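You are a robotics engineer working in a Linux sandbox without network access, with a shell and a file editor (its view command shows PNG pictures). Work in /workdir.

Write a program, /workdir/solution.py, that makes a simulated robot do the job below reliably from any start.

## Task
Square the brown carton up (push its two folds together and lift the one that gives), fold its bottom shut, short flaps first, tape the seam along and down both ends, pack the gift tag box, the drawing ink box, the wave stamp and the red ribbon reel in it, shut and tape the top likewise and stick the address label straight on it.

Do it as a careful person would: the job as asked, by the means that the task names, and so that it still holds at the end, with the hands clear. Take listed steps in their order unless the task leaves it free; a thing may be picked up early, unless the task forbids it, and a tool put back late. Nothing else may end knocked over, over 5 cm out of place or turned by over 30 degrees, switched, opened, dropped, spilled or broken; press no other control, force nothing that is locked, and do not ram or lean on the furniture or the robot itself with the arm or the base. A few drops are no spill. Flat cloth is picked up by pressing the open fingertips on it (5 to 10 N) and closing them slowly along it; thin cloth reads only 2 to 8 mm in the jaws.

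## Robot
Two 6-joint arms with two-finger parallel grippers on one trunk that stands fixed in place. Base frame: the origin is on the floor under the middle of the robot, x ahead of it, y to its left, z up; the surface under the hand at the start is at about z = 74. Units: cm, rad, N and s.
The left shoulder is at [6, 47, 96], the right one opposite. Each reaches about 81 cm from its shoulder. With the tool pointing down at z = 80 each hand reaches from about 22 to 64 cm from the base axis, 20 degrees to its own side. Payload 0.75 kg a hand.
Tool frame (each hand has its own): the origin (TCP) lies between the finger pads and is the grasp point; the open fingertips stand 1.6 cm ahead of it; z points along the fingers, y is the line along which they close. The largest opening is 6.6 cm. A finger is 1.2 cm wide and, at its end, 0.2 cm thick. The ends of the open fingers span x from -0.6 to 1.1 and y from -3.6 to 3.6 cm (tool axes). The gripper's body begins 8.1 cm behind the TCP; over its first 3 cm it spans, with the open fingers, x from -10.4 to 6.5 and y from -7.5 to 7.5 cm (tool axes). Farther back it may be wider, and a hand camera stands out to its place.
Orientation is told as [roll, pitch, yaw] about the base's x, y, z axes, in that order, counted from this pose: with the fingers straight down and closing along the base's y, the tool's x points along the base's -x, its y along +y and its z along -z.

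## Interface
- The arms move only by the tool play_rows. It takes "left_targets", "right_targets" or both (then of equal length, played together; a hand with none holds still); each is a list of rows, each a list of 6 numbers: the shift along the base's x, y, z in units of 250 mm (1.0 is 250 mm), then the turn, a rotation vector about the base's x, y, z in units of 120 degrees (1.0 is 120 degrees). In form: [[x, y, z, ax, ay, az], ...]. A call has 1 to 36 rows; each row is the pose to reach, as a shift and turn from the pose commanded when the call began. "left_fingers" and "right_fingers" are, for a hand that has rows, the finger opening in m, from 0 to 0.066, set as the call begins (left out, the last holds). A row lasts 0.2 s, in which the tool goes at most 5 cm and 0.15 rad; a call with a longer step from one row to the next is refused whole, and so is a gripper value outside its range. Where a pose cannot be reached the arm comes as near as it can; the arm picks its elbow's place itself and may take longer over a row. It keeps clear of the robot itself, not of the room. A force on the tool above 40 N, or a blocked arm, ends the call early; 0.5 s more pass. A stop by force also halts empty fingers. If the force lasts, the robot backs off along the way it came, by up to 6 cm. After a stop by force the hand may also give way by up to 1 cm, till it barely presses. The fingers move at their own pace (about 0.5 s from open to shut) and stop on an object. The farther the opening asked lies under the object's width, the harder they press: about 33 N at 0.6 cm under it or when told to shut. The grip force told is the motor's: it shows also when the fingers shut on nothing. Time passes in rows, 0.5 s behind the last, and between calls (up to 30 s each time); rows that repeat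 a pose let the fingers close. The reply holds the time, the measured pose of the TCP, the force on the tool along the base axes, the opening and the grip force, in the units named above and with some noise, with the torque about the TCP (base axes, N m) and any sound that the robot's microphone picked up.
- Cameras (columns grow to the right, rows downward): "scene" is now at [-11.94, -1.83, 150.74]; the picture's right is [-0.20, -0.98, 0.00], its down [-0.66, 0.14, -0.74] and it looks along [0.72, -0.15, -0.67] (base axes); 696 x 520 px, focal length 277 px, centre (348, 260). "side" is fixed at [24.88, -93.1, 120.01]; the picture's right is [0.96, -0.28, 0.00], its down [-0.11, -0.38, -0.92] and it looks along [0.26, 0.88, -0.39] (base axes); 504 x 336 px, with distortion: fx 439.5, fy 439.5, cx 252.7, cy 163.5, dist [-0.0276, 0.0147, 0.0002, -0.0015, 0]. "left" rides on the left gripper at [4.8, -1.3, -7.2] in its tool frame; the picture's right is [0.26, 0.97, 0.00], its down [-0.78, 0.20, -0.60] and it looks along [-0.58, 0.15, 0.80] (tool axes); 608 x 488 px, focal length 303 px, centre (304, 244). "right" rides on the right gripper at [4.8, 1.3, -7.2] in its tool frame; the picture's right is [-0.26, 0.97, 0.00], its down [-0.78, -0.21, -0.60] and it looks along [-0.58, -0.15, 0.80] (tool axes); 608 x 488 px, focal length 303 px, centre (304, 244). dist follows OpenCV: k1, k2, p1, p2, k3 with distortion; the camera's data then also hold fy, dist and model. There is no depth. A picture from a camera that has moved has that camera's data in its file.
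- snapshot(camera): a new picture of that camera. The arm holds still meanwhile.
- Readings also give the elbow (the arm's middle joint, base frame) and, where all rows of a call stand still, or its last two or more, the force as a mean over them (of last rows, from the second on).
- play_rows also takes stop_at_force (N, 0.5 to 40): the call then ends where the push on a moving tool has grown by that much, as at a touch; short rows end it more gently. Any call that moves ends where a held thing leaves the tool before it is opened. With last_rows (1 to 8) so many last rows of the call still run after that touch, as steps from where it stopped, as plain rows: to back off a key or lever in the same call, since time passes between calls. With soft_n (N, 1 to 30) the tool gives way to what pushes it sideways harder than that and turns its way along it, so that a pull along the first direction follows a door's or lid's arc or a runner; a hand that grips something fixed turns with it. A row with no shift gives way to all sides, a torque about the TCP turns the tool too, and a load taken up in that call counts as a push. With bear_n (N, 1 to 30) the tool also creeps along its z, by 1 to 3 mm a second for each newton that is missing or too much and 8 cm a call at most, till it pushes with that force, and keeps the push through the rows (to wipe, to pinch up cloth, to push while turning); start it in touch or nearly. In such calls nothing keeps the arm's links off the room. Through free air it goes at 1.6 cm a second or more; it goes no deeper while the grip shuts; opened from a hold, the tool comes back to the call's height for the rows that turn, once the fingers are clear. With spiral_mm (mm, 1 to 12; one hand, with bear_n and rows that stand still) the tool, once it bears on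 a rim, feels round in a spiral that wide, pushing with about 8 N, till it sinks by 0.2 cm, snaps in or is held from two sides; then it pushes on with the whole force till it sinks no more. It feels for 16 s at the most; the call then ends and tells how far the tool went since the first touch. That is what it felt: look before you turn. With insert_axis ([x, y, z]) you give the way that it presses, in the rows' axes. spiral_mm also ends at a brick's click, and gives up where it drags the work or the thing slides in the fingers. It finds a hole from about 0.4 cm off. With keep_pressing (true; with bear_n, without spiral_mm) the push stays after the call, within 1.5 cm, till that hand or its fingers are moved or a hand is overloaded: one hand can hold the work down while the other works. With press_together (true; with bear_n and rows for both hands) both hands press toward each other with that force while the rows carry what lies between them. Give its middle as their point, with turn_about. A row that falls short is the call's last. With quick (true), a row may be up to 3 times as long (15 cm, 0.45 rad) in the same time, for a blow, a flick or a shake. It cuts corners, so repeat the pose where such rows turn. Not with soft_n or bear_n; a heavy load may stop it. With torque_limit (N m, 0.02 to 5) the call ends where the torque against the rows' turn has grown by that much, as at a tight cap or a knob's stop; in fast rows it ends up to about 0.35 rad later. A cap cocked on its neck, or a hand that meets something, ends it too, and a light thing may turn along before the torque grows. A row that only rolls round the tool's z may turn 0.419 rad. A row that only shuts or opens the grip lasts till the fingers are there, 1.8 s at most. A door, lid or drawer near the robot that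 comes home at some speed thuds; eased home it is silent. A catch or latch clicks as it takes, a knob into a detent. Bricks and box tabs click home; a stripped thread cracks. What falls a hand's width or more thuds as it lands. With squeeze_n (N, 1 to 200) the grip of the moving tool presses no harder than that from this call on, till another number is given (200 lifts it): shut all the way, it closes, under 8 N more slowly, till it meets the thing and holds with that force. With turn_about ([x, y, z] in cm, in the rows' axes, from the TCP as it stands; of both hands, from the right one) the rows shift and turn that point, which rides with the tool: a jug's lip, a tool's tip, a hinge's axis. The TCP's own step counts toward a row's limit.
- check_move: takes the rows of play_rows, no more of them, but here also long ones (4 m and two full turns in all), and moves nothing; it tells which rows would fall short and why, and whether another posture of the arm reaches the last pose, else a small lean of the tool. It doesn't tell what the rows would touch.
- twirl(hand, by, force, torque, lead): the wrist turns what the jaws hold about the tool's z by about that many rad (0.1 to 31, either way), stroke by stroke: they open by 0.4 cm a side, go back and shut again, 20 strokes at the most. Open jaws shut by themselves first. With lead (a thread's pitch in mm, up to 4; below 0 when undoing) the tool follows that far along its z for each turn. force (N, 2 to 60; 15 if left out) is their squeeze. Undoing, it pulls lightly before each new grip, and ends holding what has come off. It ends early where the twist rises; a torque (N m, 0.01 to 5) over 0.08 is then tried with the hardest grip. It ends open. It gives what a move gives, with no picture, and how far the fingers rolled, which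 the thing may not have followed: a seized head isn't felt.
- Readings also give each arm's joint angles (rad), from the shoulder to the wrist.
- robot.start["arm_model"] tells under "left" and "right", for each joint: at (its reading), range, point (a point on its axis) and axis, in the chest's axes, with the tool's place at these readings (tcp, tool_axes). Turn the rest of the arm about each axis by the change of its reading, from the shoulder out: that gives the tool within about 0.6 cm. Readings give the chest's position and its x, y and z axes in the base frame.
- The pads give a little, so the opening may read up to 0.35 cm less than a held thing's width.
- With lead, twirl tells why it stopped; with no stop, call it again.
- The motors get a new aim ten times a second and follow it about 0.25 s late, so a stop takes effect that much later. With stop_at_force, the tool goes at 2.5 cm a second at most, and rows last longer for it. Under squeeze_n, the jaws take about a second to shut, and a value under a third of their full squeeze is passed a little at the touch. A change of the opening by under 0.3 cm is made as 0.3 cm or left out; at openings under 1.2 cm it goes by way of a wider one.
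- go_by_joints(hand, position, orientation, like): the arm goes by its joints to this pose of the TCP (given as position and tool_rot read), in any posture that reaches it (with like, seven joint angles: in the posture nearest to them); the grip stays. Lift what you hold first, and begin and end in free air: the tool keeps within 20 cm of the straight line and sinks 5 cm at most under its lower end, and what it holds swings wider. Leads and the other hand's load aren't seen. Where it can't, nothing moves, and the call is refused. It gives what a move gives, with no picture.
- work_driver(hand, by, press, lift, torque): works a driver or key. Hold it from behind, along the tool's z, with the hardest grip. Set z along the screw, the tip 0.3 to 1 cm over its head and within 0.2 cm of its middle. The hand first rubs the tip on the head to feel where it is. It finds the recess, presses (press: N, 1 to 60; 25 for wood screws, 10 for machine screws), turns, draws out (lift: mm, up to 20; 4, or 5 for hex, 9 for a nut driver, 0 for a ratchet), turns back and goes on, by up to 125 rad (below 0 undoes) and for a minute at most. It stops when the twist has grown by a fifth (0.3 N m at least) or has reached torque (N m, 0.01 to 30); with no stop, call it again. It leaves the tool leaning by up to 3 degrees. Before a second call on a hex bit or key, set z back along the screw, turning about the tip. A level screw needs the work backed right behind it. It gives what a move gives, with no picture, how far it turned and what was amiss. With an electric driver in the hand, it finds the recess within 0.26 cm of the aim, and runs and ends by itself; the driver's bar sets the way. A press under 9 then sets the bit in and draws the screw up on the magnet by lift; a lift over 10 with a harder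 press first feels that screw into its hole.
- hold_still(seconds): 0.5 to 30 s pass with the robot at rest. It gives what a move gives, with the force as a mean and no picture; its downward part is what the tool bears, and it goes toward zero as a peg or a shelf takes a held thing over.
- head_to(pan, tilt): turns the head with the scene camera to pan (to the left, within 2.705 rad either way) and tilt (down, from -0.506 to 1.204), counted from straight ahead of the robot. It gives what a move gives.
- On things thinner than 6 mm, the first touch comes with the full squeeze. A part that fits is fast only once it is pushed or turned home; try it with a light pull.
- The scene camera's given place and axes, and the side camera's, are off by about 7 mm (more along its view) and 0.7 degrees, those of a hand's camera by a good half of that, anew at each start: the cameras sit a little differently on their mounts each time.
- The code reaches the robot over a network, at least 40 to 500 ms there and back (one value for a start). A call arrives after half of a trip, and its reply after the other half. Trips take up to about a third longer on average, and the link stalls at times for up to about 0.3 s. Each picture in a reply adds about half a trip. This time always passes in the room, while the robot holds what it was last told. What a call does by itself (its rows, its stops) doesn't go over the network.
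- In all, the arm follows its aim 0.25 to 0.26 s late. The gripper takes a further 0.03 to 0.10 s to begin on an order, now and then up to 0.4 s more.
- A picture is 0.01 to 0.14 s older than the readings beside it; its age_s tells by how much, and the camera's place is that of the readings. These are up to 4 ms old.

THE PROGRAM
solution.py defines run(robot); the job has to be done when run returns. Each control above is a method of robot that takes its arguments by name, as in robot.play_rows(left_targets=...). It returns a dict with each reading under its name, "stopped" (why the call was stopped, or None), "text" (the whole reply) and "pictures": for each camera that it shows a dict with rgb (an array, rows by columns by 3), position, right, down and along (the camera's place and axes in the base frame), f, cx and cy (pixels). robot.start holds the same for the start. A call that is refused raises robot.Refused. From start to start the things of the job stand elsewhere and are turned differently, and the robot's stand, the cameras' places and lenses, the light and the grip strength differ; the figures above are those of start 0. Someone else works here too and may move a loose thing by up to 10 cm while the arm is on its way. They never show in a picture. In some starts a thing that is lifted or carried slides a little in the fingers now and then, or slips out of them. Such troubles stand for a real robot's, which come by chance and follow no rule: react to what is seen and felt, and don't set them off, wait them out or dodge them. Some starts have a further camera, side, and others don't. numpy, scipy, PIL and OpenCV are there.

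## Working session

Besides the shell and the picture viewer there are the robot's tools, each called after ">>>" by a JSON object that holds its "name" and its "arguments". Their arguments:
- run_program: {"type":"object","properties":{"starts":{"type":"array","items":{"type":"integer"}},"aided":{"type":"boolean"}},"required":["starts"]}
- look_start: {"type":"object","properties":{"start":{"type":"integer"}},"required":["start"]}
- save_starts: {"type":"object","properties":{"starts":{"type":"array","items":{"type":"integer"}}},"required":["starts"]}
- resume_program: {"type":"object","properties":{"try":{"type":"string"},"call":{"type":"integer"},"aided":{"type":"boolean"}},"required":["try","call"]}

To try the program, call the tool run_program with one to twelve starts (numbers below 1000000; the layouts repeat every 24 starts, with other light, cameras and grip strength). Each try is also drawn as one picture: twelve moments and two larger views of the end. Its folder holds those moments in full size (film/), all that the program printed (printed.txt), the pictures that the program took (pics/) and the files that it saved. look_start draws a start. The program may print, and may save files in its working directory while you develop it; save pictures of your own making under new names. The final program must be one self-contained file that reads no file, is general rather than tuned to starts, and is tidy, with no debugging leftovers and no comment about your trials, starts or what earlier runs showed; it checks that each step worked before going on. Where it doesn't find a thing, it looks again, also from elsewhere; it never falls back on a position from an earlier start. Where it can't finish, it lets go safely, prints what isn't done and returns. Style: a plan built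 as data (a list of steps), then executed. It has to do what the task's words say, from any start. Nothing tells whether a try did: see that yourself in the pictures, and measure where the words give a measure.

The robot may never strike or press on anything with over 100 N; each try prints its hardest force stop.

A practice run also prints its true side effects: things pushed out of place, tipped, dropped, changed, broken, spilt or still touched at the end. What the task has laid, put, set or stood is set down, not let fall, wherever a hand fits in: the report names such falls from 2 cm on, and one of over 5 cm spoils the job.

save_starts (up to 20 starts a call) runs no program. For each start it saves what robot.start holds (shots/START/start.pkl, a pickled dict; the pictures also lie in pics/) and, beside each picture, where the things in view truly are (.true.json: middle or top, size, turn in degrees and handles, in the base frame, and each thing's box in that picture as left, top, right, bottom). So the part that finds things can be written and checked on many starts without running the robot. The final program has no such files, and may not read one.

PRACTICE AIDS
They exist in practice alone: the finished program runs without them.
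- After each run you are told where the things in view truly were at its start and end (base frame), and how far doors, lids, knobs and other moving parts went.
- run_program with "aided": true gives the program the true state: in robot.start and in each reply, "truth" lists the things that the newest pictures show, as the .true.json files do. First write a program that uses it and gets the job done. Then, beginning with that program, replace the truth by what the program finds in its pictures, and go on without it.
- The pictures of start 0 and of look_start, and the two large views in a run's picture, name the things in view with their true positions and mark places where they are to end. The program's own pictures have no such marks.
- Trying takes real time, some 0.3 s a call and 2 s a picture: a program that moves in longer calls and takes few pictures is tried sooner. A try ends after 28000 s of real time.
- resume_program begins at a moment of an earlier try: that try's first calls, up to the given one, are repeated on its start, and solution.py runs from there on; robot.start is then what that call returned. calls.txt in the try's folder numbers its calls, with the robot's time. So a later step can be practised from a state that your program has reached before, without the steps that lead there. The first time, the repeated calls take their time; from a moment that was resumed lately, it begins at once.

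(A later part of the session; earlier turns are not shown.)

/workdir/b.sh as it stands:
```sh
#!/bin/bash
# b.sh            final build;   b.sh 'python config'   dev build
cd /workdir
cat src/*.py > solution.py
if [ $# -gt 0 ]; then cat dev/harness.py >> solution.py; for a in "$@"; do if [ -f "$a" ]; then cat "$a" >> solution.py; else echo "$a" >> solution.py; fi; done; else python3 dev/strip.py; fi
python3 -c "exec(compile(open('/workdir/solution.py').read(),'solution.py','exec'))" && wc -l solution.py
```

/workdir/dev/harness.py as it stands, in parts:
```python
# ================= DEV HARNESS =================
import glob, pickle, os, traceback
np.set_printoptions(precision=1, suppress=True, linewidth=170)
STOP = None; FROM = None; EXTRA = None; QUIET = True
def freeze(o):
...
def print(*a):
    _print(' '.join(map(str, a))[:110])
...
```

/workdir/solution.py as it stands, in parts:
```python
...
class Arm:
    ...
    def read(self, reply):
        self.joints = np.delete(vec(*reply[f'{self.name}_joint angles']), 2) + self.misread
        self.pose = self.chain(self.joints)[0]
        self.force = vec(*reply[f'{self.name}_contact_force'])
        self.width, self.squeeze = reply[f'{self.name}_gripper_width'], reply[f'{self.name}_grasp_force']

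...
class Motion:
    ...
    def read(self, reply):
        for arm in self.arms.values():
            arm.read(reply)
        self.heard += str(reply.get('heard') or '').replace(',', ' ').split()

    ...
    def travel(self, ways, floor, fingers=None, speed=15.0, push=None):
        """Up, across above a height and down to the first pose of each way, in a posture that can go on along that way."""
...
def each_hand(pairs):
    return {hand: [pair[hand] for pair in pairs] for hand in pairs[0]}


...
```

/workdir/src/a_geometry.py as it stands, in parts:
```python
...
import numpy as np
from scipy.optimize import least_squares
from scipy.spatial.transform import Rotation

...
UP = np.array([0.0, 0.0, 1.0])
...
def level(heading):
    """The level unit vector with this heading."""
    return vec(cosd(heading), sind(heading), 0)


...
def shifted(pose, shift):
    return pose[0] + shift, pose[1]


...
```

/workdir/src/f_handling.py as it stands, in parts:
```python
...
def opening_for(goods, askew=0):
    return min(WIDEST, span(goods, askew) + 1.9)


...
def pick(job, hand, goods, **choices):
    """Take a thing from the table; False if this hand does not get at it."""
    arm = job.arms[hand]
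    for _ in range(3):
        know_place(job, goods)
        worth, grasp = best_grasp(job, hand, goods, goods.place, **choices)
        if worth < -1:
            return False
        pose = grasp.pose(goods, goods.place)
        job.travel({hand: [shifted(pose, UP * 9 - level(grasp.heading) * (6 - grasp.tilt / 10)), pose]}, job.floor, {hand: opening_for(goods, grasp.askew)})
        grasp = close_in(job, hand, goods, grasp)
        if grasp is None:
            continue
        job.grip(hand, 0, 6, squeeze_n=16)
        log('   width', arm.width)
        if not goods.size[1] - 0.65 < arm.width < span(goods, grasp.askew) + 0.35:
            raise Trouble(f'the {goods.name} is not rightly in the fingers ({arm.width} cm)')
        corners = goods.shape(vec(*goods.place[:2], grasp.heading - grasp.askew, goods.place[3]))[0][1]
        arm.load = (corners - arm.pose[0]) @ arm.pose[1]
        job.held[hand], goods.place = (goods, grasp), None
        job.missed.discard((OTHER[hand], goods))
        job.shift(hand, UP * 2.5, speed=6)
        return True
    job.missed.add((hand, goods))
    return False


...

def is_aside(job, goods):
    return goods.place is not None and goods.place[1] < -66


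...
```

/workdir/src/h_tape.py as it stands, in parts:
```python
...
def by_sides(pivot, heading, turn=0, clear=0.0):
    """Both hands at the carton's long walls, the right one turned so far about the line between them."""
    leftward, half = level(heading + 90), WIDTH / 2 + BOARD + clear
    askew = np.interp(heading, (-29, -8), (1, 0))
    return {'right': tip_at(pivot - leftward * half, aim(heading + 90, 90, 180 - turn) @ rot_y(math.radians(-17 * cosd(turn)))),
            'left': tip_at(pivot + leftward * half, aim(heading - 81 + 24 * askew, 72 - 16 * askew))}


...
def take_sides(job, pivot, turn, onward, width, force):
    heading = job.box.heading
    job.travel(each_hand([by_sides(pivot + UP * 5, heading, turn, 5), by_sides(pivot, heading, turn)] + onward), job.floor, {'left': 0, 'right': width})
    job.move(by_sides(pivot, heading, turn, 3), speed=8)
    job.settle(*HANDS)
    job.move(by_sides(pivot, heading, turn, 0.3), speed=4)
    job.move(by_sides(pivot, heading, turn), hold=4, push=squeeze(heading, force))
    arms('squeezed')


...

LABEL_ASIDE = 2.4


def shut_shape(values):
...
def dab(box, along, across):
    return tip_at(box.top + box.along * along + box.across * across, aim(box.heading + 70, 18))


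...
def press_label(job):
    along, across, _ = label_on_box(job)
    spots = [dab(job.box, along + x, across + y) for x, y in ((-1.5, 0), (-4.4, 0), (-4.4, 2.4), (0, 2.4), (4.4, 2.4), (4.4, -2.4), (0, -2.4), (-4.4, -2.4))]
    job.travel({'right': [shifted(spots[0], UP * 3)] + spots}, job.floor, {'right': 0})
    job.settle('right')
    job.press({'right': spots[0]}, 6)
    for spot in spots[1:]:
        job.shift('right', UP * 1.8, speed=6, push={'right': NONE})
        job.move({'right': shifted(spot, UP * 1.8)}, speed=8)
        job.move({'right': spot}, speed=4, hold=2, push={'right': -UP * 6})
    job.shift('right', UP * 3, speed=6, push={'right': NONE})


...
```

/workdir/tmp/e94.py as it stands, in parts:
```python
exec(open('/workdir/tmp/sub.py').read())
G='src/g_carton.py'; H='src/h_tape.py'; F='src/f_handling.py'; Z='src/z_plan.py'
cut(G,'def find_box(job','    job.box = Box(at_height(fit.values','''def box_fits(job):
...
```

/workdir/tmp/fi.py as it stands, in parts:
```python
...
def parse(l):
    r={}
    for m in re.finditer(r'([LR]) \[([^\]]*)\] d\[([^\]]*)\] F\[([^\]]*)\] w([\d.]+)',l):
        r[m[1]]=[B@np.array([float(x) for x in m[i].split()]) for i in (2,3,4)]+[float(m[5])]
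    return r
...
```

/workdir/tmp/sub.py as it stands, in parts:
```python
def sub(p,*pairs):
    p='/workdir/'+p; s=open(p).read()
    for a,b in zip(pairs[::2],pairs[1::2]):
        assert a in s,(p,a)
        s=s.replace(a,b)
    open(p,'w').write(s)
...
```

```bash
cd /workdir; cat > dev/lint.py <<'E'
import ast,collections
s=open('/workdir/solution.py').read(); T=ast.parse(s)
loads=collections.Counter(n.id for n in ast.walk(T) if isinstance(n,ast.Name) and isinstance(n.ctx,ast.Load))
attrs=collections.Counter(n.attr for n in ast.walk(T) if isinstance(n,ast.Attribute) and isinstance(n.ctx,ast.Load))
for n in T.body:
    names=[]
    if isinstance(n,(ast.Import,ast.ImportFrom)): names=[a.asname or a.name for a in n.names]
    elif isinstance(n,(ast.FunctionDef,ast.ClassDef)): names=[n.name]
    elif isinstance(n,ast.Assign): names=[x.id for t in n.targets for x in ast.walk(t) if isinstance(x,ast.Name)]
    for x in names:
        if not loads[x] and x!='run': print('unused top',x)
    if isinstance(n,ast.ClassDef):
        for m in n.body:
            if isinstance(m,ast.FunctionDef) and not m.name.startswith('__') and not attrs[m.name]: print('unused method',m.name)
for f in ast.walk(T):
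    if isinstance(f,ast.FunctionDef):
        st={n.id for n in ast.walk(f) if isinstance(n,ast.Name) and isinstance(n.ctx,ast.Store)}|{a.arg for a in f.args.args}
        ld={n.id for n in ast.walk(f) if isinstance(n,ast.Name) and isinstance(n.ctx,ast.Load)}
        for x in st-ld-{'_','self'}: print('unused local',f.name,x)
        import builtins
        top={x.id for n in T.body if isinstance(n,ast.Assign) for t in n.targets for x in ast.walk(t) if isinstance(x,ast.Name)}|{n.name for n in T.body if isinstance(n,(ast.FunctionDef,ast.ClassDef))}|{a.asname or a.name for n in T.body if isinstance(n,(ast.Import,ast.ImportFrom)) for a in n.names}
        if f in T.body:
            inner={n.name for n in ast.walk(f) if isinstance(n,ast.FunctionDef)}|{a.arg for n in ast.walk(f) if isinstance(n,ast.arguments) for a in n.args+[x for x in (n.vararg,n.kwarg) if x]}|{n.name for n in ast.walk(f) if isinstance(n,ast.ExceptHandler)}
            for x in ld-st-top-inner-set(dir(builtins)): print('UNDEFINED',f.name,x)
st=collections.Counter(n.attr for n in ast.walk(T) if isinstance(n,ast.Attribute) and isinstance(n.ctx,ast.Store))
for x in st:
    if not attrs[x]: print('unused attr',x)
print('longest line',max(map(len,s.splitlines())), 'over 150:',sum(len(l)>150 for l in s.splitlines()))
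E
python3 dev/lint.py; grep -n '#' solution.py | grep -v -- '-----' | cut -c1-170; awk 'length>150{print NR": "length}' solution.py
```

```text
unused top least_squares
unused local is_aside job
longest line 157 over 150: 3
486:# Hues as (log red/green, log blue/green), counted from the hue of the table top.
588:# A shape is a function from a vector of parameters to a list of (paints, corners of a convex part).
589:# The first of a part's paints is the one that tells it from other things.  A part without paints only hides others.
1009:# The joints read off in patterns that nearly cancel at the fingertips, and a little each by itself.
1011:# Where the hands look from: x, y, z, heading, tilt.
1014:# The unknowns: the three cameras' mounts, the two arms' misreadings, then the shift and turn of each thing.
1840:# How a hand that does not fold holds the carton by its flap: (the flap's angle, share of the way up it).
1976:# The roller's way, counted from the middle of the carton's top: (along, up, lean of the gun, push along, push up).
1987:# Behind the near end, the scene camera takes the gun to be this much farther to the right than it is.
2041:        # A push along the carton twists the gun in a loose grip; the hand turns against that.
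1234: 156
2257: 152
2500: 157
```

```bash
cd /workdir; sed -n '1234p;2257p;2500p' solution.py; cat > tmp/ed.py <<'E'
exec(open('/workdir/tmp/sub.py').read())
sub('src/a_geometry.py', "from scipy.optimize import least_squares\n", "")
sub('dev/harness.py', "import glob, pickle, os, traceback\n", "import glob, pickle, os, traceback\nfrom scipy.optimize import least_squares\n")
sub('src/f_handling.py', "is_aside(job, goods)", "is_aside(goods)")
sub('src/f_handling.py', """        job.travel({hand: [shifted(pose, UP * 9 - level(grasp.heading) * (6 - grasp.tilt / 10)), pose]}, job.floor, {hand: opening_for(goods, grasp.askew)})
""", """        lookout = shifted(pose, UP * 9 - level(grasp.heading) * (6 - grasp.tilt / 10))
        job.travel({hand: [lookout, pose]}, job.floor, {hand: opening_for(goods, grasp.askew)})
""")
sub('src/h_tape.py', """    job.travel(each_hand([by_sides(pivot + UP * 5, heading, turn, 5), by_sides(pivot, heading, turn)] + onward), job.floor, {'left': 0, 'right': width})
""", """    way = [by_sides(pivot + UP * 5, heading, turn, 5), by_sides(pivot, heading, turn)] + onward
    job.travel(each_hand(way), job.floor, {'left': 0, 'right': width})
""")
sub('src/h_tape.py', """    spots = [dab(job.box, along + x, across + y) for x, y in ((-1.5, 0), (-4.4, 0), (-4.4, 2.4), (0, 2.4), (4.4, 2.4), (4.4, -2.4), (0, -2.4), (-4.4, -2.4))]
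""", """    spots = [dab(job.box, along + x, across + y) for x, y in DABS]
""", "LABEL_ASIDE = 2.4\n", "LABEL_ASIDE = 2.4\nDABS = ((-1.5, 0), (-4.4, 0), (-4.4, 2.4), (0, 2.4), (4.4, 2.4), (4.4, -2.4), (0, -2.4), (-4.4, -2.4))\n")
E
python3 tmp/ed.py; timeout 500 python3 tmp/t.py | tail -1; ./b.sh; python3 dev/lint.py; cp -r src dev/old/src_096; cp solution.py dev/old/final_096.py
```

```text
        job.travel({hand: [shifted(pose, UP * 9 - level(grasp.heading) * (6 - grasp.tilt / 10)), pose]}, job.floor, {hand: opening_for(goods, grasp.askew)})
    job.travel(each_hand([by_sides(pivot + UP * 5, heading, turn, 5), by_sides(pivot, heading, turn)] + onward), job.floor, {'left': 0, 'right': width})
    spots = [dab(job.box, along + x, across + y) for x, y in ((-1.5, 0), (-4.4, 0), (-4.4, 2.4), (0, 2.4), (4.4, 2.4), (4.4, -2.4), (0, -2.4), (-4.4, -2.4))]
ok 934.9999999999995 4 494
2615 solution.py
longest line 150 over 150: 0
```

>>> {"name": "run_program", "arguments": {"starts": [1000,1001,1002,1003,1004,1005,1006,1007,1008,1009,1010,1011]}}

```text
start 1000: the program ran to its end; ended at 1570 s after 1057 calls; force stops 0; side effects: none; picture: runs/096_start1000/film.png
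truly, at the start (base frame, cm): brown carton middle [44.0, -8.9, 74.2], turned -96.0 degrees; gift tag box middle [31.6, 12.9, 75.5], turned 161.0 degrees; brown carton inside top [39.6, -8.4, 81.3], turned -96.0 degrees; drawing ink box middle [32.4, 22.5, 76.7], turned 101.0 degrees; wave stamp middle [42.7, 10.4, 75.3], turned 177.0 degrees; red ribbon reel middle [43.6, 17.3, 75.2], turned -77.0 degrees; address label middle [53.5, 11.9, 81.5], turned -104.0 degrees; brown carton back bottom flap middle [33.9, -21.8, 75.1], turned to 0.0 degrees (shut 90.0, open 0.0); brown carton front bottom flap middle [35.4, -7.9, 74.2], turned to 0.0 degrees (shut 90.0, open 0.0); brown carton left bottom flap middle [36.1, -5.0, 74.8], turned to 0.0 degrees (shut 90.0, open 0.0); brown carton back wall middle [42.5, -22.8, 75.1], turned to 178.0 degrees (shut 90.0, open 0.0); brown carton left wall middle [44.3, -5.9, 74.8], turned to 2.0 degrees (shut 90.0, open 0.0); brown carton back top flap middle [51.1, -23.7, 75.1], turned to 0.0 degrees (shut 90.0, open 0.0); brown carton front top flap middle [52.6, -9.8, 74.2], turned to 0.0 degrees (shut 90.0, open 0.0); brown carton left top flap middle [52.5, -6.8, 74.8], turned to 0.0 degrees (shut 90.0, open 0.0); label feeder middle [56.1, 11.3, 77.7], turned -104.0 degrees
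truly, at the end (base frame, cm): brown carton middle [46.2, -9.2, 79.2], turned -28.0 degrees; gift tag box middle [37.0, -13.0, 76.2], turned -120.0 degrees; brown carton inside top [42.9, -15.6, 74.8], turned -28.0 degrees; drawing ink box middle [45.3, -11.4, 77.1], turned 63.0 degrees; wave stamp middle [47.3, -19.8, 76.1], turned -121.0 degrees; red ribbon reel middle [41.6, -17.9, 75.5], turned 91.0 degrees; address label middle [44.1, -13.8, 84.5], turned -116.0 degrees; blue tape gun middle [50.3, -45.9, 76.9], turned 20.0 degrees; brown carton back wall middle [39.9, -22.1, 79.2], turned to 91.7 degrees (shut 90.0, open 0.0); brown carton back top flap middle [41.6, -19.0, 84.3], turned to 89.8 degrees (shut 90.0, open 0.0); label feeder middle [56.1, 11.3, 77.7], turned -104.0 degrees; brown carton right top flap middle [48.9, -18.8, 83.9], turned to 90.0 degrees (shut 90.0, open 0.0); brown carton right wall middle [52.1, -20.4, 79.2], turned to 88.3 degrees (shut 90.0, open 0.0); brown carton left top flap middle [37.3, -12.5, 83.9], turned to 90.0 degrees (shut 90.0, open 0.0); brown carton back bottom flap middle [41.6, -19.0, 74.2], turned to 90.0 degrees (shut 90.0, open 0.0); brown carton front top flap middle [44.6, -12.4, 84.3], turned to 90.3 degrees (shut 90.0, open 0.0)
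truly, parts that move: brown carton back bottom flap turns from 90 (shut) to 0 (open) degrees: 0 at the start, -1.4 to 90.4 on the way, 90 at the end; brown carton front bottom flap turns from 90 (shut) to 0 (open) degrees: 0 at the start, -0.1 to 90.4 on the way, 90 at the end; brown carton left bottom flap turns from 90 (shut) to 0 (open) degrees: 0 at the start, 0 to 150.9 on the way, 89.7 at the end; brown carton back wall turns from 90 (shut) to 0 (open) degrees: 178 at the start, 45 to 178 on the way, 91.7 at the end; brown carton left wall turns from 90 (shut) to 0 (open) degrees: 2 at the start, 2 to 135 on the way, 88.3 at the end; brown carton back top flap turns from 90 (shut) to 0 (open) degrees: 0 at the start, -64.1 to 90.4 on the way, 89.8 at the end; brown carton front top flap turns from 90 (shut) to 0 (open) degrees: 0 at the start, -67.4 to 90.4 on the way, 90.3 at the end; brown carton left top flap turns from 90 (shut) to 0 (open) degrees: 0 at the start, 0 to 149.8 on the way, 90 at the end
All steps are done.

start 1001: the program ran to its end; ended at 1401 s after 1022 calls; force stops 0; side effects: none; picture: runs/096_start1001/film.png
truly, at the start (base frame, cm): brown carton middle [51.7, -11.9, 74.2], turned -87.0 degrees; gift tag box middle [40.4, 1.4, 75.5], turned -178.0 degrees; brown carton inside top [47.2, -12.2, 81.3], turned -87.0 degrees; drawing ink box middle [38.9, 9.8, 76.7], turned -134.0 degrees; wave stamp middle [52.9, 5.8, 75.3], turned -27.0 degrees; red ribbon reel middle [52.4, 24.0, 75.2], turned 52.0 degrees; address label middle [65.5, 14.0, 81.5], turned -90.0 degrees; brown carton left bottom flap middle [43.3, -9.4, 74.8], turned to 0.0 degrees (shut 90.0, open 0.0); brown carton front bottom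 flap middle [43.0, -12.4, 74.2], turned to 0.0 degrees (shut 90.0, open 0.0); brown carton back bottom flap middle [43.9, -26.4, 75.1], turned to 0.0 degrees (shut 90.0, open 0.0); brown carton left wall middle [51.5, -8.9, 74.8], turned to 2.0 degrees (shut 90.0, open 0.0); brown carton right bottom flap middle [44.4, -29.4, 74.4], turned to -0.0 degrees (shut 90.0, open 0.0); brown carton back wall middle [52.5, -25.9, 75.1], turned to 178.0 degrees (shut 90.0, open 0.0); brown carton right wall middle [52.6, -28.9, 74.4], turned to 2.0 degrees (shut 90.0, open 0.0); brown carton left top flap middle [59.7, -8.4, 74.8], turned to 0.0 degrees (shut 90.0, open 0.0); brown carton front top flap middle [60.3, -11.4, 74.2], turned to 0.0 degrees (shut 90.0, open 0.0)
truly, at the end (base frame, cm): brown carton middle [47.5, -9.1, 79.2], turned -29.0 degrees; gift tag box middle [37.9, -13.4, 76.2], turned 63.0 degrees; brown carton inside top [44.0, -15.4, 74.8], turned -29.0 degrees; drawing ink box middle [45.7, -11.9, 77.1], turned -118.0 degrees; wave stamp middle [48.3, -20.0, 76.1], turned 60.0 degrees; red ribbon reel middle [42.7, -18.0, 75.5], turned -171.0 degrees; address label middle [45.9, -13.5, 84.5], turned -119.0 degrees; blue tape gun middle [56.5, -44.4, 76.9], turned 15.0 degrees; brown carton back wall middle [40.6, -21.7, 79.2], turned to 89.9 degrees (shut 90.0, open 0.0); brown carton back top flap middle [42.3, -18.6, 84.3], turned to 90.0 degrees (shut 90.0, open 0.0); brown carton right top flap middle [49.8, -18.6, 83.9], turned to 90.0 degrees (shut 90.0, open 0.0); brown carton right wall middle [53.0, -20.3, 79.2], turned to 90.1 degrees (shut 90.0, open 0.0); brown carton left top flap middle [38.2, -12.3, 83.9], turned to 90.0 degrees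 (shut 90.0, open 0.0); brown carton back bottom flap middle [42.3, -18.6, 74.2], turned to 90.0 degrees (shut 90.0, open 0.0); brown carton left wall middle [35.1, -10.5, 79.2], turned to 90.1 degrees (shut 90.0, open 0.0)
truly, parts that move: brown carton left bottom flap turns from 90 (shut) to 0 (open) degrees: 0 at the start, 0 to 145.3 on the way, 89.7 at the end; brown carton front bottom flap turns from 90 (shut) to 0 (open) degrees: 0 at the start, -1.7 to 90.4 on the way, 90 at the end; brown carton back bottom flap turns from 90 (shut) to 0 (open) degrees: 0 at the start, -2.1 to 90.4 on the way, 90 at the end; brown carton left wall turns from 90 (shut) to 0 (open) degrees: 2 at the start, 2 to 135 on the way, 90.1 at the end; brown carton right bottom flap turns from 90 (shut) to 0 (open) degrees: -0 at the start, -0 to 155.8 on the way, 89.7 at the end; brown carton back wall turns from 90 (shut) to 0 (open) degrees: 178 at the start, 45 to 178 on the way, 89.9 at the end; brown carton right wall turns from 90 (shut) to 0 (open) degrees: 2 at the start, 2 to 135 on the way, 90.1 at the end; brown carton left top flap turns from 90 (shut) to 0 (open) degrees: 0 at the start, 0 to 149.7 on the way, 90 at the end
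All steps are done.

start 1002: the program ran to its end; ended at 1405 s after 995 calls; force stops 0; side effects: none; picture: runs/096_start1002/film.png
truly, at the start (base frame, cm): brown carton middle [48.0, -14.0, 74.2], turned -90.0 degrees; gift tag box middle [38.8, 1.8, 75.5], turned 51.0 degrees; brown carton inside top [43.5, -14.0, 81.3], turned -90.0 degrees; drawing ink box middle [34.3, 15.7, 76.7], turned 127.0 degrees; wave stamp middle [48.0, 4.0, 75.3], turned -95.0 degrees; red ribbon reel middle [45.3, 16.0, 75.2], turned 54.0 degrees; address label middle [60.5, 9.0, 81.5], turned -90.0 degrees; brown carton back bottom flap middle [39.4, -28.0, 75.1], turned to 0.0 degrees (shut 90.0, open 0.0); brown carton right bottom flap middle [39.8, -31.0, 74.4], turned to -0.0 degrees (shut 90.0, open 0.0); brown carton back wall middle [48.0, -28.0, 75.1], turned to 178.0 degrees (shut 90.0, open 0.0); brown carton front bottom flap middle [39.4, -14.0, 74.2], turned to 0.0 degrees (shut 90.0, open 0.0); brown carton left bottom flap middle [39.8, -11.0, 74.8], turned to 0.0 degrees (shut 90.0, open 0.0); brown carton right wall middle [48.0, -31.0, 74.4], turned to 2.0 degrees (shut 90.0, open 0.0); brown carton left wall middle [48.0, -11.0, 74.8], turned to 2.0 degrees (shut 90.0, open 0.0); label feeder middle [63.1, 9.0, 77.7], turned -90.0 degrees; brown carton back top flap middle [56.6, -28.0, 75.1], turned to 0.0 degrees (shut 90.0, open 0.0)
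truly, at the end (base frame, cm): brown carton middle [46.4, -10.0, 79.2], turned -29.0 degrees; gift tag box middle [37.2, -13.5, 76.2], turned -119.0 degrees; brown carton inside top [42.9, -16.3, 74.8], turned -29.0 degrees; drawing ink box middle [45.0, -13.0, 77.1], turned 59.0 degrees; wave stamp middle [45.9, -20.6, 76.1], turned 61.0 degrees; red ribbon reel middle [41.6, -18.5, 75.5], turned -126.0 degrees; address label middle [44.5, -14.4, 84.5], turned -119.0 degrees; blue tape gun middle [50.7, -49.4, 76.9], turned 4.0 degrees; brown carton back top flap middle [41.6, -19.7, 84.3], turned to 89.9 degrees (shut 90.0, open 0.0); brown carton back wall middle [39.8, -22.8, 79.2], turned to 92.1 degrees (shut 90.0, open 0.0); brown carton right top flap middle [48.8, -19.7, 83.9], turned to 90.0 degrees (shut 90.0, open 0.0); brown carton right wall middle [52.0, -21.4, 79.2], turned to 87.9 degrees (shut 90.0, open 0.0); brown carton left top flap middle [37.4, -13.1, 83.9], turned to 90.0 degrees (shut 90.0, open 0.0); brown carton back bottom flap middle [41.6, -19.7, 74.2], turned to 90.0 degrees (shut 90.0, open 0.0); brown carton front top flap middle [44.6, -13.2, 84.3], turned to 90.3 degrees (shut 90.0, open 0.0)
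truly, parts that move: brown carton back bottom flap turns from 90 (shut) to 0 (open) degrees: 0 at the start, -1.4 to 90.4 on the way, 90 at the end; brown carton right bottom flap turns from 90 (shut) to 0 (open) degrees: -0 at the start, -0 to 153.9 on the way, 89.7 at the end; brown carton back wall turns from 90 (shut) to 0 (open) degrees: 178 at the start, 45 to 178 on the way, 92.1 at the end; brown carton front bottom flap turns from 90 (shut) to 0 (open) degrees: 0 at the start, -0.1 to 90.4 on the way, 90 at the end; brown carton left bottom flap turns from 90 (shut) to 0 (open) degrees: 0 at the start, 0 to 153.6 on the way, 89.7 at the end; brown carton right wall turns from 90 (shut) to 0 (open) degrees: 2 at the start, 2 to 135 on the way, 87.9 at the end; brown carton left wall turns from 90 (shut) to 0 (open) degrees: 2 at the start, 2 to 135 on the way, 87.9 at the end; brown carton back top flap turns from 90 (shut) to 0 (open) degrees: 0 at the start, -63.9 to 90.4 on the way, 89.9 at the end
All steps are done.

start 1003: the program ran to its end; ended at 2239 s after 1244 calls; force stops 0; side effects: none; picture: runs/096_start1003/film.png
truly, at the start (base frame, cm): brown carton middle [48.1, -10.2, 74.2], turned -90.0 degrees; gift tag box middle [40.4, 6.3, 75.5], turned -38.0 degrees; brown carton inside top [43.7, -10.2, 81.3], turned -90.0 degrees; drawing ink box middle [42.8, 21.5, 76.7], turned 21.0 degrees; wave stamp middle [56.0, 10.3, 75.3], turned 41.0 degrees; red ribbon reel middle [55.8, 19.6, 75.2], turned -54.0 degrees; address label middle [66.8, 16.0, 81.5], turned -77.0 degrees; brown carton left bottom flap middle [39.9, -7.2, 74.8], turned to 0.0 degrees (shut 90.0, open 0.0); brown carton left wall middle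 [48.1, -7.2, 74.8], turned to 2.0 degrees (shut 90.0, open 0.0); brown carton front bottom flap middle [39.5, -10.2, 74.2], turned to 0.0 degrees (shut 90.0, open 0.0); brown carton left top flap middle [56.3, -7.1, 74.8], turned to 0.0 degrees (shut 90.0, open 0.0); label feeder middle [69.3, 16.6, 77.7], turned -77.0 degrees; brown carton back bottom flap middle [39.5, -24.2, 75.1], turned to 0.0 degrees (shut 90.0, open 0.0); brown carton front top flap middle [56.7, -10.1, 74.2], turned to 0.0 degrees (shut 90.0, open 0.0); brown carton right bottom flap middle [39.9, -27.2, 74.4], turned to -0.0 degrees (shut 90.0, open 0.0); brown carton back wall middle [48.2, -24.2, 75.1], turned to 178.0 degrees (shut 90.0, open 0.0)
truly, at the end (base frame, cm): brown carton middle [46.9, -9.6, 79.2], turned -27.0 degrees; gift tag box middle [37.0, -13.7, 76.2], turned 64.0 degrees; brown carton inside top [43.7, -16.0, 74.8], turned -27.0 degrees; drawing ink box middle [45.3, -12.2, 77.1], turned 63.0 degrees; wave stamp middle [47.6, -20.0, 76.1], turned 63.0 degrees; red ribbon reel middle [42.2, -18.3, 75.7], turned 70.0 degrees; address label middle [45.1, -13.9, 84.5], turned -117.0 degrees; blue tape gun middle [59.4, -45.6, 76.9], turned 16.0 degrees; brown carton back wall middle [40.6, -22.5, 79.2], turned to 90.8 degrees (shut 90.0, open 0.0); brown carton back top flap middle [42.2, -19.3, 84.3], turned to 89.9 degrees (shut 90.0, open 0.0); brown carton right top flap middle [49.7, -19.0, 83.9], turned to 90.0 degrees (shut 90.0, open 0.0); brown carton right wall middle [52.9, -20.6, 79.2], turned to 89.2 degrees (shut 90.0, open 0.0); brown carton left top flap middle [37.9, -13.0, 83.9], turned to 90.0 degrees (shut 90.0, open 0.0); brown carton back bottom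 flap middle [42.2, -19.3, 74.2], turned to 90.0 degrees (shut 90.0, open 0.0)
truly, parts that move: brown carton left bottom flap turns from 90 (shut) to 0 (open) degrees: 0 at the start, 0 to 148.3 on the way, 89.7 at the end; brown carton left wall turns from 90 (shut) to 0 (open) degrees: 2 at the start, 2 to 135 on the way, 89.2 at the end; brown carton front bottom flap turns from 90 (shut) to 0 (open) degrees: 0 at the start, -1.5 to 90.4 on the way, 90 at the end; brown carton left top flap turns from 90 (shut) to 0 (open) degrees: 0 at the start, 0 to 144.6 on the way, 90 at the end; brown carton back bottom flap turns from 90 (shut) to 0 (open) degrees: 0 at the start, -1.4 to 90.4 on the way, 90 at the end; brown carton front top flap turns from 90 (shut) to 0 (open) degrees: 0 at the start, -64.6 to 90.4 on the way, 90.3 at the end; brown carton right bottom flap turns from 90 (shut) to 0 (open) degrees: -0 at the start, -0 to 150.7 on the way, 89.7 at the end; brown carton back wall turns from 90 (shut) to 0 (open) degrees: 178 at the start, 45 to 178 on the way, 90.8 at the end
All steps are done.

start 1004: the program ran to its end; ended at 1549 s after 1050 calls; force stops 0; side effects: none; picture: runs/096_start1004/film.png
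truly, at the start (base frame, cm): brown carton middle [48.0, -14.0, 74.2], turned -90.0 degrees; gift tag box middle [36.9, 6.4, 75.5], turned 142.0 degrees; brown carton inside top [43.5, -14.0, 81.3], turned -90.0 degrees; drawing ink box middle [35.1, 18.0, 76.7], turned 12.0 degrees; wave stamp middle [48.2, 10.2, 75.3], turned -4.0 degrees; red ribbon reel middle [52.6, 19.2, 75.2], turned -22.0 degrees; address label middle [60.5, 9.0, 81.5], turned -90.0 degrees; brown carton left bottom flap middle [39.8, -11.0, 74.8], turned to 0.0 degrees (shut 90.0, open 0.0); brown carton front bottom flap middle [39.4, -14.0, 74.2], turned to 0.0 degrees (shut 90.0, open 0.0); label feeder middle [63.1, 9.0, 77.7], turned -90.0 degrees; brown carton back bottom flap middle [39.4, -28.0, 75.1], turned to 0.0 degrees (shut 90.0, open 0.0); brown carton left wall middle [48.0, -11.0, 74.8], turned to 2.0 degrees (shut 90.0, open 0.0); brown carton right bottom flap middle [39.8, -31.0, 74.4], turned to -0.0 degrees (shut 90.0, open 0.0); brown carton back wall middle [48.0, -28.0, 75.1], turned to 178.0 degrees (shut 90.0, open 0.0); brown carton left top flap middle [56.2, -11.0, 74.8], turned to 0.0 degrees (shut 90.0, open 0.0); brown carton front top flap middle [56.6, -14.0, 74.2], turned to 0.0 degrees (shut 90.0, open 0.0)
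truly, at the end (base frame, cm): brown carton middle [45.4, -9.9, 79.2], turned -29.0 degrees; gift tag box middle [35.6, -14.1, 76.2], turned -119.0 degrees; brown carton inside top [42.0, -16.2, 74.8], turned -29.0 degrees; drawing ink box middle [43.8, -12.8, 77.1], turned -29.0 degrees; wave stamp middle [46.0, -21.3, 76.1], turned 60.0 degrees; red ribbon reel middle [40.4, -18.7, 75.5], turned 99.0 degrees; address label middle [43.6, -14.1, 84.5], turned -118.0 degrees; blue tape gun middle [51.9, -49.5, 76.9], turned 10.0 degrees; brown carton back top flap middle [40.6, -19.5, 84.3], turned to 89.9 degrees (shut 90.0, open 0.0); brown carton back wall middle [38.9, -22.7, 79.2], turned to 91.8 degrees (shut 90.0, open 0.0); brown carton right top flap middle [47.9, -19.6, 83.9], turned to 90.0 degrees (shut 90.0, open 0.0); brown carton right wall middle [51.1, -21.2, 79.2], turned to 88.2 degrees (shut 90.0, open 0.0); brown carton left top flap middle [36.4, -13.0, 83.9], turned to 90.0 degrees (shut 90.0, open 0.0); brown carton back bottom flap middle [40.6, -19.5, 74.2], turned to 90.0 degrees (shut 90.0, open 0.0); brown carton front top flap middle [43.7, -13.0, 84.3], turned to 90.3 degrees (shut 90.0, open 0.0)
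truly, parts that move: brown carton left bottom flap turns from 90 (shut) to 0 (open) degrees: 0 at the start, 0 to 149.4 on the way, 89.7 at the end; brown carton front bottom flap turns from 90 (shut) to 0 (open) degrees: 0 at the start, 0 to 90.4 on the way, 90 at the end; brown carton back bottom flap turns from 90 (shut) to 0 (open) degrees: 0 at the start, -1.4 to 90.4 on the way, 90 at the end; brown carton left wall turns from 90 (shut) to 0 (open) degrees: 2 at the start, 2 to 135 on the way, 88.2 at the end; brown carton right bottom flap turns from 90 (shut) to 0 (open) degrees: -0 at the start, -0 to 153.8 on the way, 89.7 at the end; brown carton back wall turns from 90 (shut) to 0 (open) degrees: 178 at the start, 45 to 178 on the way, 91.8 at the end; brown carton left top flap turns from 90 (shut) to 0 (open) degrees: 0 at the start, 0 to 149.9 on the way, 90 at the end; brown carton front top flap turns from 90 (shut) to 0 (open) degrees: 0 at the start, -66.1 to 90.4 on the way, 90.3 at the end
All steps are done.

start 1005: the program ran to its end; ended at 1478 s after 1037 calls; force stops 0; side effects: none; picture: runs/096_start1005/film.png
truly, at the start (base frame, cm): brown carton middle [49.3, -13.0, 74.2], turned -101.0 degrees; gift tag box middle [43.5, 6.8, 75.5], turned -126.0 degrees; brown carton inside top [44.9, -12.2, 81.3], turned -101.0 degrees; drawing ink box middle [39.6, 22.3, 76.7], turned 111.0 degrees; wave stamp middle [56.7, 4.8, 75.3], turned 0.0 degrees; red ribbon reel middle [57.0, 13.8, 75.2], turned -105.0 degrees; address label middle [69.1, 14.1, 81.5], turned -86.0 degrees; brown carton front bottom flap middle [40.8, -11.4, 74.2], turned to 0.0 degrees (shut 90.0, open 0.0); brown carton left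 bottom flap middle [41.8, -8.5, 74.8], turned to 0.0 degrees (shut 90.0, open 0.0); brown carton back bottom flap middle [38.1, -25.1, 75.1], turned to 0.0 degrees (shut 90.0, open 0.0); brown carton left wall middle [49.8, -10.1, 74.8], turned to 2.0 degrees (shut 90.0, open 0.0); brown carton back wall middle [46.6, -26.8, 75.1], turned to 178.0 degrees (shut 90.0, open 0.0); brown carton left top flap middle [57.9, -11.7, 74.8], turned to 0.0 degrees (shut 90.0, open 0.0); brown carton front top flap middle [57.7, -14.7, 74.2], turned to 0.0 degrees (shut 90.0, open 0.0); brown carton back top flap middle [55.1, -28.4, 75.1], turned to 0.0 degrees (shut 90.0, open 0.0)
truly, at the end (base frame, cm): brown carton middle [47.2, -10.2, 79.2], turned -30.0 degrees; gift tag box middle [37.2, -13.6, 76.2], turned 57.0 degrees; brown carton inside top [43.5, -16.4, 74.8], turned -30.0 degrees; drawing ink box middle [45.7, -12.9, 77.1], turned 147.0 degrees; wave stamp middle [47.9, -21.4, 76.1], turned 57.0 degrees; red ribbon reel middle [41.9, -19.0, 75.5], turned 59.0 degrees; address label middle [45.3, -14.7, 84.6], turned -119.0 degrees; blue tape gun middle [56.7, -45.6, 76.9], turned 23.0 degrees; brown carton back top flap middle [42.0, -19.7, 84.3], turned to 90.0 degrees (shut 90.0, open 0.0); brown carton back wall middle [40.2, -22.7, 79.2], turned to 91.6 degrees (shut 90.0, open 0.0); brown carton right top flap middle [49.4, -19.9, 83.9], turned to 90.0 degrees (shut 90.0, open 0.0); brown carton right wall middle [52.5, -21.6, 79.2], turned to 88.4 degrees (shut 90.0, open 0.0); brown carton left top flap middle [38.0, -13.0, 83.9], turned to 90.0 degrees (shut 90.0, open 0.0); brown carton back bottom flap middle [42.0, -19.7, 74.2], turned to 90.0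 degrees (shut 90.0, open 0.0); brown carton front top flap middle [45.4, -13.3, 84.3], turned to 90.3 degrees (shut 90.0, open 0.0)
truly, parts that move: brown carton front bottom flap turns from 90 (shut) to 0 (open) degrees: 0 at the start, 0 to 90.4 on the way, 90 at the end; brown carton left bottom flap turns from 90 (shut) to 0 (open) degrees: 0 at the start, 0 to 151.6 on the way, 89.7 at the end; brown carton back bottom flap turns from 90 (shut) to 0 (open) degrees: 0 at the start, -1.4 to 90.4 on the way, 90 at the end; brown carton left wall turns from 90 (shut) to 0 (open) degrees: 2 at the start, 2 to 135 on the way, 88.4 at the end; brown carton back wall turns from 90 (shut) to 0 (open) degrees: 178 at the start, 45 to 178 on the way, 91.6 at the end; brown carton left top flap turns from 90 (shut) to 0 (open) degrees: 0 at the start, 0 to 149.8 on the way, 90 at the end; brown carton front top flap turns from 90 (shut) to 0 (open) degrees: 0 at the start, -62.9 to 90.4 on the way, 90.3 at the end; brown carton back top flap turns from 90 (shut) to 0 (open) degrees: 0 at the start, -62.6 to 90.4 on the way, 90 at the end
Trouble in "tape the bottom": stopped in row 4 (right hand): the held thing left the tool; the commanded pose is now the measured one
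All steps are done.

start 1006: the program ran to its end; ended at 1508 s after 1023 calls; force stops 0; side effects: none; picture: runs/096_start1006/film.png
truly, at the start (base frame, cm): brown carton middle [45.8, -15.4, 74.2], turned -58.0 degrees; gift tag box middle [44.1, 6.7, 75.5], turned -88.0 degrees; brown carton inside top [42.0, -17.7, 81.3], turned -58.0 degrees; drawing ink box middle [34.7, 8.4, 76.7], turned -77.0 degrees; wave stamp middle [65.3, -12.0, 75.3], turned 44.0 degrees; red ribbon reel middle [39.2, 16.8, 75.2], turned 168.0 degrees; address label middle [61.2, 11.7, 81.5], turned -116.0 degrees; brown carton back bottom flap middle [45.8, -31.8, 75.1], turned to 0.0 degrees (shut 90.0, open 0.0); brown carton back wall middle [53.1, -27.3, 75.1], turned to 178.0 degrees (shut 90.0, open 0.0); brown carton front bottom flap middle [38.5, -19.9, 74.2], turned to 0.0 degrees (shut 90.0, open 0.0); brown carton left bottom flap middle [37.2, -17.1, 74.8], turned to 0.0 degrees (shut 90.0, open 0.0); brown carton right bottom flap middle [47.7, -34.2, 74.4], turned to -0.0 degrees (shut 90.0, open 0.0); brown carton left wall middle [44.2, -12.8, 74.8], turned to 2.0 degrees (shut 90.0, open 0.0); brown carton right wall middle [54.7, -29.9, 74.4], turned to 2.0 degrees (shut 90.0, open 0.0); brown carton back top flap middle [60.5, -22.8, 75.1], turned to 0.0 degrees (shut 90.0, open 0.0); brown carton front top flap middle [53.2, -10.9, 74.2], turned to 0.0 degrees (shut 90.0, open 0.0)
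truly, at the end (base frame, cm): brown carton middle [46.2, -9.7, 79.2], turned -29.0 degrees; gift tag box middle [36.2, -13.7, 76.2], turned 58.0 degrees; brown carton inside top [42.8, -16.0, 74.8], turned -29.0 degrees; drawing ink box middle [44.4, -12.4, 77.1], turned -119.0 degrees; wave stamp middle [46.5, -20.8, 76.1], turned -121.0 degrees; red ribbon reel middle [40.6, -19.0, 75.5], turned -40.0 degrees; address label middle [44.6, -14.1, 84.5], turned -119.0 degrees; blue tape gun middle [53.2, -53.8, 76.9], turned -22.0 degrees; brown carton back wall middle [39.1, -22.2, 79.2], turned to 89.5 degrees (shut 90.0, open 0.0); brown carton back top flap middle [40.9, -19.1, 84.3], turned to 90.0 degrees (shut 90.0, open 0.0); brown carton right top flap middle [48.5, -19.1, 83.9], turned to 90.0 degrees (shut 90.0, open 0.0); brown carton right wall middle [51.6, -20.9, 79.2], turned to 90.5 degrees (shut 90.0, open 0.0); brown carton left top flap middle [36.9, -12.8, 83.9], turned to 90.0 degrees (shut 90.0, open 0.0); brown carton back bottom flap middle [40.9, -19.1, 74.2], turned to 90.0 degrees (shut 90.0, open 0.0); brown carton front top flap middle [44.5, -12.8, 84.3], turned to 90.3 degrees (shut 90.0, open 0.0)
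truly, parts that move: brown carton back bottom flap turns from 90 (shut) to 0 (open) degrees: 0 at the start, -1.4 to 90.4 on the way, 90 at the end; brown carton back wall turns from 90 (shut) to 0 (open) degrees: 178 at the start, 45 to 178 on the way, 89.5 at the end; brown carton front bottom flap turns from 90 (shut) to 0 (open) degrees: 0 at the start, -0.5 to 90.4 on the way, 90 at the end; brown carton left bottom flap turns from 90 (shut) to 0 (open) degrees: 0 at the start, 0 to 149.6 on the way, 89.7 at the end; brown carton right bottom flap turns from 90 (shut) to 0 (open) degrees: -0 at the start, -0 to 155.7 on the way, 89.7 at the end; brown carton left wall turns from 90 (shut) to 0 (open) degrees: 2 at the start, 2 to 135 on the way, 90.5 at the end; brown carton right wall turns from 90 (shut) to 0 (open) degrees: 2 at the start, 2 to 135 on the way, 90.5 at the end; brown carton back top flap turns from 90 (shut) to 0 (open) degrees: 0 at the start, -64.2 to 90.4 on the way, 90 at the end
All steps are done.

start 1007: the program ran to its end; ended at 1421 s after 1023 calls; force stops 0; side effects: none; picture: runs/096_start1007/film.png
truly, at the start (base frame, cm): brown carton middle [53.0, -14.0, 74.2], turned -90.0 degrees; gift tag box middle [40.8, 2.7, 75.5], turned 89.0 degrees; brown carton inside top [48.5, -14.0, 81.3], turned -90.0 degrees; drawing ink box middle [50.7, 15.3, 76.7], turned 165.0 degrees; wave stamp middle [55.1, 1.5, 75.3], turned -175.0 degrees; red ribbon reel middle [53.6, 8.3, 75.2], turned 169.0 degrees; address label middle [65.5, 9.0, 81.5], turned -90.0 degrees; brown carton back bottom flap middle [44.4, -28.0, 75.1], turned to 0.0 degrees (shut 90.0, open 0.0); brown carton right bottom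 flap middle [44.8, -31.0, 74.4], turned to -0.0 degrees (shut 90.0, open 0.0); brown carton back wall middle [53.0, -28.0, 75.1], turned to 178.0 degrees (shut 90.0, open 0.0); brown carton front bottom flap middle [44.4, -14.0, 74.2], turned to 0.0 degrees (shut 90.0, open 0.0); brown carton back top flap middle [61.6, -28.0, 75.1], turned to 0.0 degrees (shut 90.0, open 0.0); brown carton left bottom flap middle [44.8, -11.0, 74.8], turned to 0.0 degrees (shut 90.0, open 0.0); brown carton left wall middle [53.0, -11.0, 74.8], turned to 2.0 degrees (shut 90.0, open 0.0); brown carton front top flap middle [61.6, -14.0, 74.2], turned to 0.0 degrees (shut 90.0, open 0.0); brown carton left top flap middle [61.2, -11.0, 74.8], turned to 0.0 degrees (shut 90.0, open 0.0)
truly, at the end (base frame, cm): brown carton middle [47.0, -10.0, 79.2], turned -29.0 degrees; gift tag box middle [37.0, -14.4, 76.2], turned -115.0 degrees; brown carton inside top [43.5, -16.3, 74.8], turned -29.0 degrees; drawing ink box middle [45.3, -13.1, 77.1], turned 152.0 degrees; wave stamp middle [47.4, -21.6, 76.1], turned 58.0 degrees; red ribbon reel middle [41.8, -19.5, 75.5], turned -39.0 degrees; address label middle [45.1, -14.3, 84.5], turned -119.0 degrees; blue tape gun middle [56.3, -49.6, 76.9], turned 9.0 degrees; brown carton back top flap middle [42.1, -19.7, 84.3], turned to 89.9 degrees (shut 90.0, open 0.0); brown carton back wall middle [40.4, -22.8, 79.2], turned to 91.8 degrees (shut 90.0, open 0.0); brown carton right top flap middle [49.4, -19.7, 83.9], turned to 90.0 degrees (shut 90.0, open 0.0); brown carton right wall middle [52.6, -21.4, 79.2], turned to 88.2 degrees (shut 90.0, open 0.0); brown carton left top flap middle [37.9, -13.1, 83.9], turned to 90.0 degrees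 (shut 90.0, open 0.0); brown carton back bottom flap middle [42.1, -19.7, 74.2], turned to 90.0 degrees (shut 90.0, open 0.0); brown carton front top flap middle [45.2, -13.2, 84.3], turned to 90.3 degrees (shut 90.0, open 0.0)
truly, parts that move: brown carton back bottom flap turns from 90 (shut) to 0 (open) degrees: 0 at the start, -1.4 to 90.5 on the way, 90 at the end; brown carton right bottom flap turns from 90 (shut) to 0 (open) degrees: -0 at the start, -0 to 153.2 on the way, 89.7 at the end; brown carton back wall turns from 90 (shut) to 0 (open) degrees: 178 at the start, 45 to 178 on the way, 91.8 at the end; brown carton front bottom flap turns from 90 (shut) to 0 (open) degrees: 0 at the start, 0 to 90.4 on the way, 90 at the end; brown carton back top flap turns from 90 (shut) to 0 (open) degrees: 0 at the start, -67.4 to 90.4 on the way, 89.9 at the end; brown carton left bottom flap turns from 90 (shut) to 0 (open) degrees: 0 at the start, 0 to 152.2 on the way, 89.7 at the end; brown carton left wall turns from 90 (shut) to 0 (open) degrees: 2 at the start, 2 to 135 on the way, 88.2 at the end; brown carton front top flap turns from 90 (shut) to 0 (open) degrees: 0 at the start, -64.6 to 90.4 on the way, 90.3 at the end
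All steps are done.

start 1008: the program ran to its end; ended at 1464 s after 971 calls; force stops 0; side effects: none; picture: runs/096_start1008/film.png
truly, at the start (base frame, cm): brown carton middle [45.8, -16.4, 74.2], turned -102.0 degrees; gift tag box middle [37.2, 4.9, 75.5], turned -83.0 degrees; brown carton inside top [41.5, -15.5, 81.3], turned -102.0 degrees; drawing ink box middle [35.5, 14.3, 76.7], turned -104.0 degrees; wave stamp middle [50.5, 0.3, 75.3], turned -180.0 degrees; red ribbon reel middle [46.4, 13.0, 75.2], turned 10.0 degrees; address label middle [63.5, 6.5, 81.5], turned -89.0 degrees; brown carton back bottom flap middle [34.5, -28.3, 75.1], turned to 0.0 degrees (shut 90.0, open 0.0); brown carton front bottom flap middle [37.4, -14.6, 74.2], turned to 0.0 degrees (shut 90.0, open 0.0); brown carton left bottom flap middle [38.4, -11.8, 74.8], turned to 0.0 degrees (shut 90.0, open 0.0); brown carton back wall middle [43.0, -30.1, 75.1], turned to 178.0 degrees (shut 90.0, open 0.0); brown carton right bottom flap middle [34.3, -31.4, 74.4], turned to -0.0 degrees (shut 90.0, open 0.0); brown carton left wall middle [46.4, -13.5, 74.8], turned to 2.0 degrees (shut 90.0, open 0.0); label feeder middle [66.1, 6.5, 77.7], turned -89.0 degrees; brown carton back top flap middle [51.4, -31.9, 75.1], turned to 0.0 degrees (shut 90.0, open 0.0); brown carton front top flap middle [54.3, -18.2, 74.2], turned to 0.0 degrees (shut 90.0, open 0.0)
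truly, at the end (base frame, cm): brown carton middle [46.6, -9.6, 79.2], turned -29.0 degrees; gift tag box middle [36.9, -13.0, 76.2], turned 62.0 degrees; brown carton inside top [43.0, -15.8, 74.8], turned -29.0 degrees; drawing ink box middle [44.9, -12.6, 77.1], turned -118.0 degrees; wave stamp middle [45.9, -20.4, 76.1], turned 64.0 degrees; red ribbon reel middle [41.7, -17.8, 75.5], turned -171.0 degrees; address label middle [45.0, -13.9, 84.5], turned -120.0 degrees; blue tape gun middle [55.8, -51.9, 76.9], turned 9.0 degrees; brown carton back wall middle [39.9, -22.3, 79.2], turned to 91.9 degrees (shut 90.0, open 0.0); brown carton back top flap middle [41.7, -19.2, 84.3], turned to 89.9 degrees (shut 90.0, open 0.0); brown carton right top flap middle [49.0, -19.3, 83.9], turned to 90.0 degrees (shut 90.0, open 0.0); brown carton right wall middle [52.1, -20.9, 79.2], turned to 88.1 degrees (shut 90.0, open 0.0); brown carton left top flap middle [37.5, -12.6, 83.9], turned to 90.0 degrees (shut 90.0, open 0.0); brown carton back bottom flap middle [41.7, -19.2, 74.2], turned to 90.0 degrees (shut 90.0, open 0.0); brown carton front top flap middle [44.8, -12.7, 84.3], turned to 90.3 degrees (shut 90.0, open 0.0)
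truly, parts that move: brown carton back bottom flap turns from 90 (shut) to 0 (open) degrees: 0 at the start, -1.4 to 90.4 on the way, 90 at the end; brown carton front bottom flap turns from 90 (shut) to 0 (open) degrees: 0 at the start, 0 to 90.4 on the way, 90 at the end; brown carton left bottom flap turns from 90 (shut) to 0 (open) degrees: 0 at the start, 0 to 153 on the way, 89.7 at the end; brown carton back wall turns from 90 (shut) to 0 (open) degrees: 178 at the start, 45 to 178 on the way, 91.9 at the end; brown carton right bottom flap turns from 90 (shut) to 0 (open) degrees: -0 at the start, -0 to 155.4 on the way, 89.7 at the end; brown carton left wall turns from 90 (shut) to 0 (open) degrees: 2 at the start, 2 to 135 on the way, 88.1 at the end; brown carton back top flap turns from 90 (shut) to 0 (open) degrees: 0 at the start, -70 to 90.4 on the way, 89.9 at the end; brown carton front top flap turns from 90 (shut) to 0 (open) degrees: 0 at the start, -67.7 to 90.4 on the way, 90.3 at the end
All steps are done.

start 1009: the program ran to its end; ended at 611 s after 379 calls; force stops 0; side effects: none; picture: runs/096_start1009/film.png
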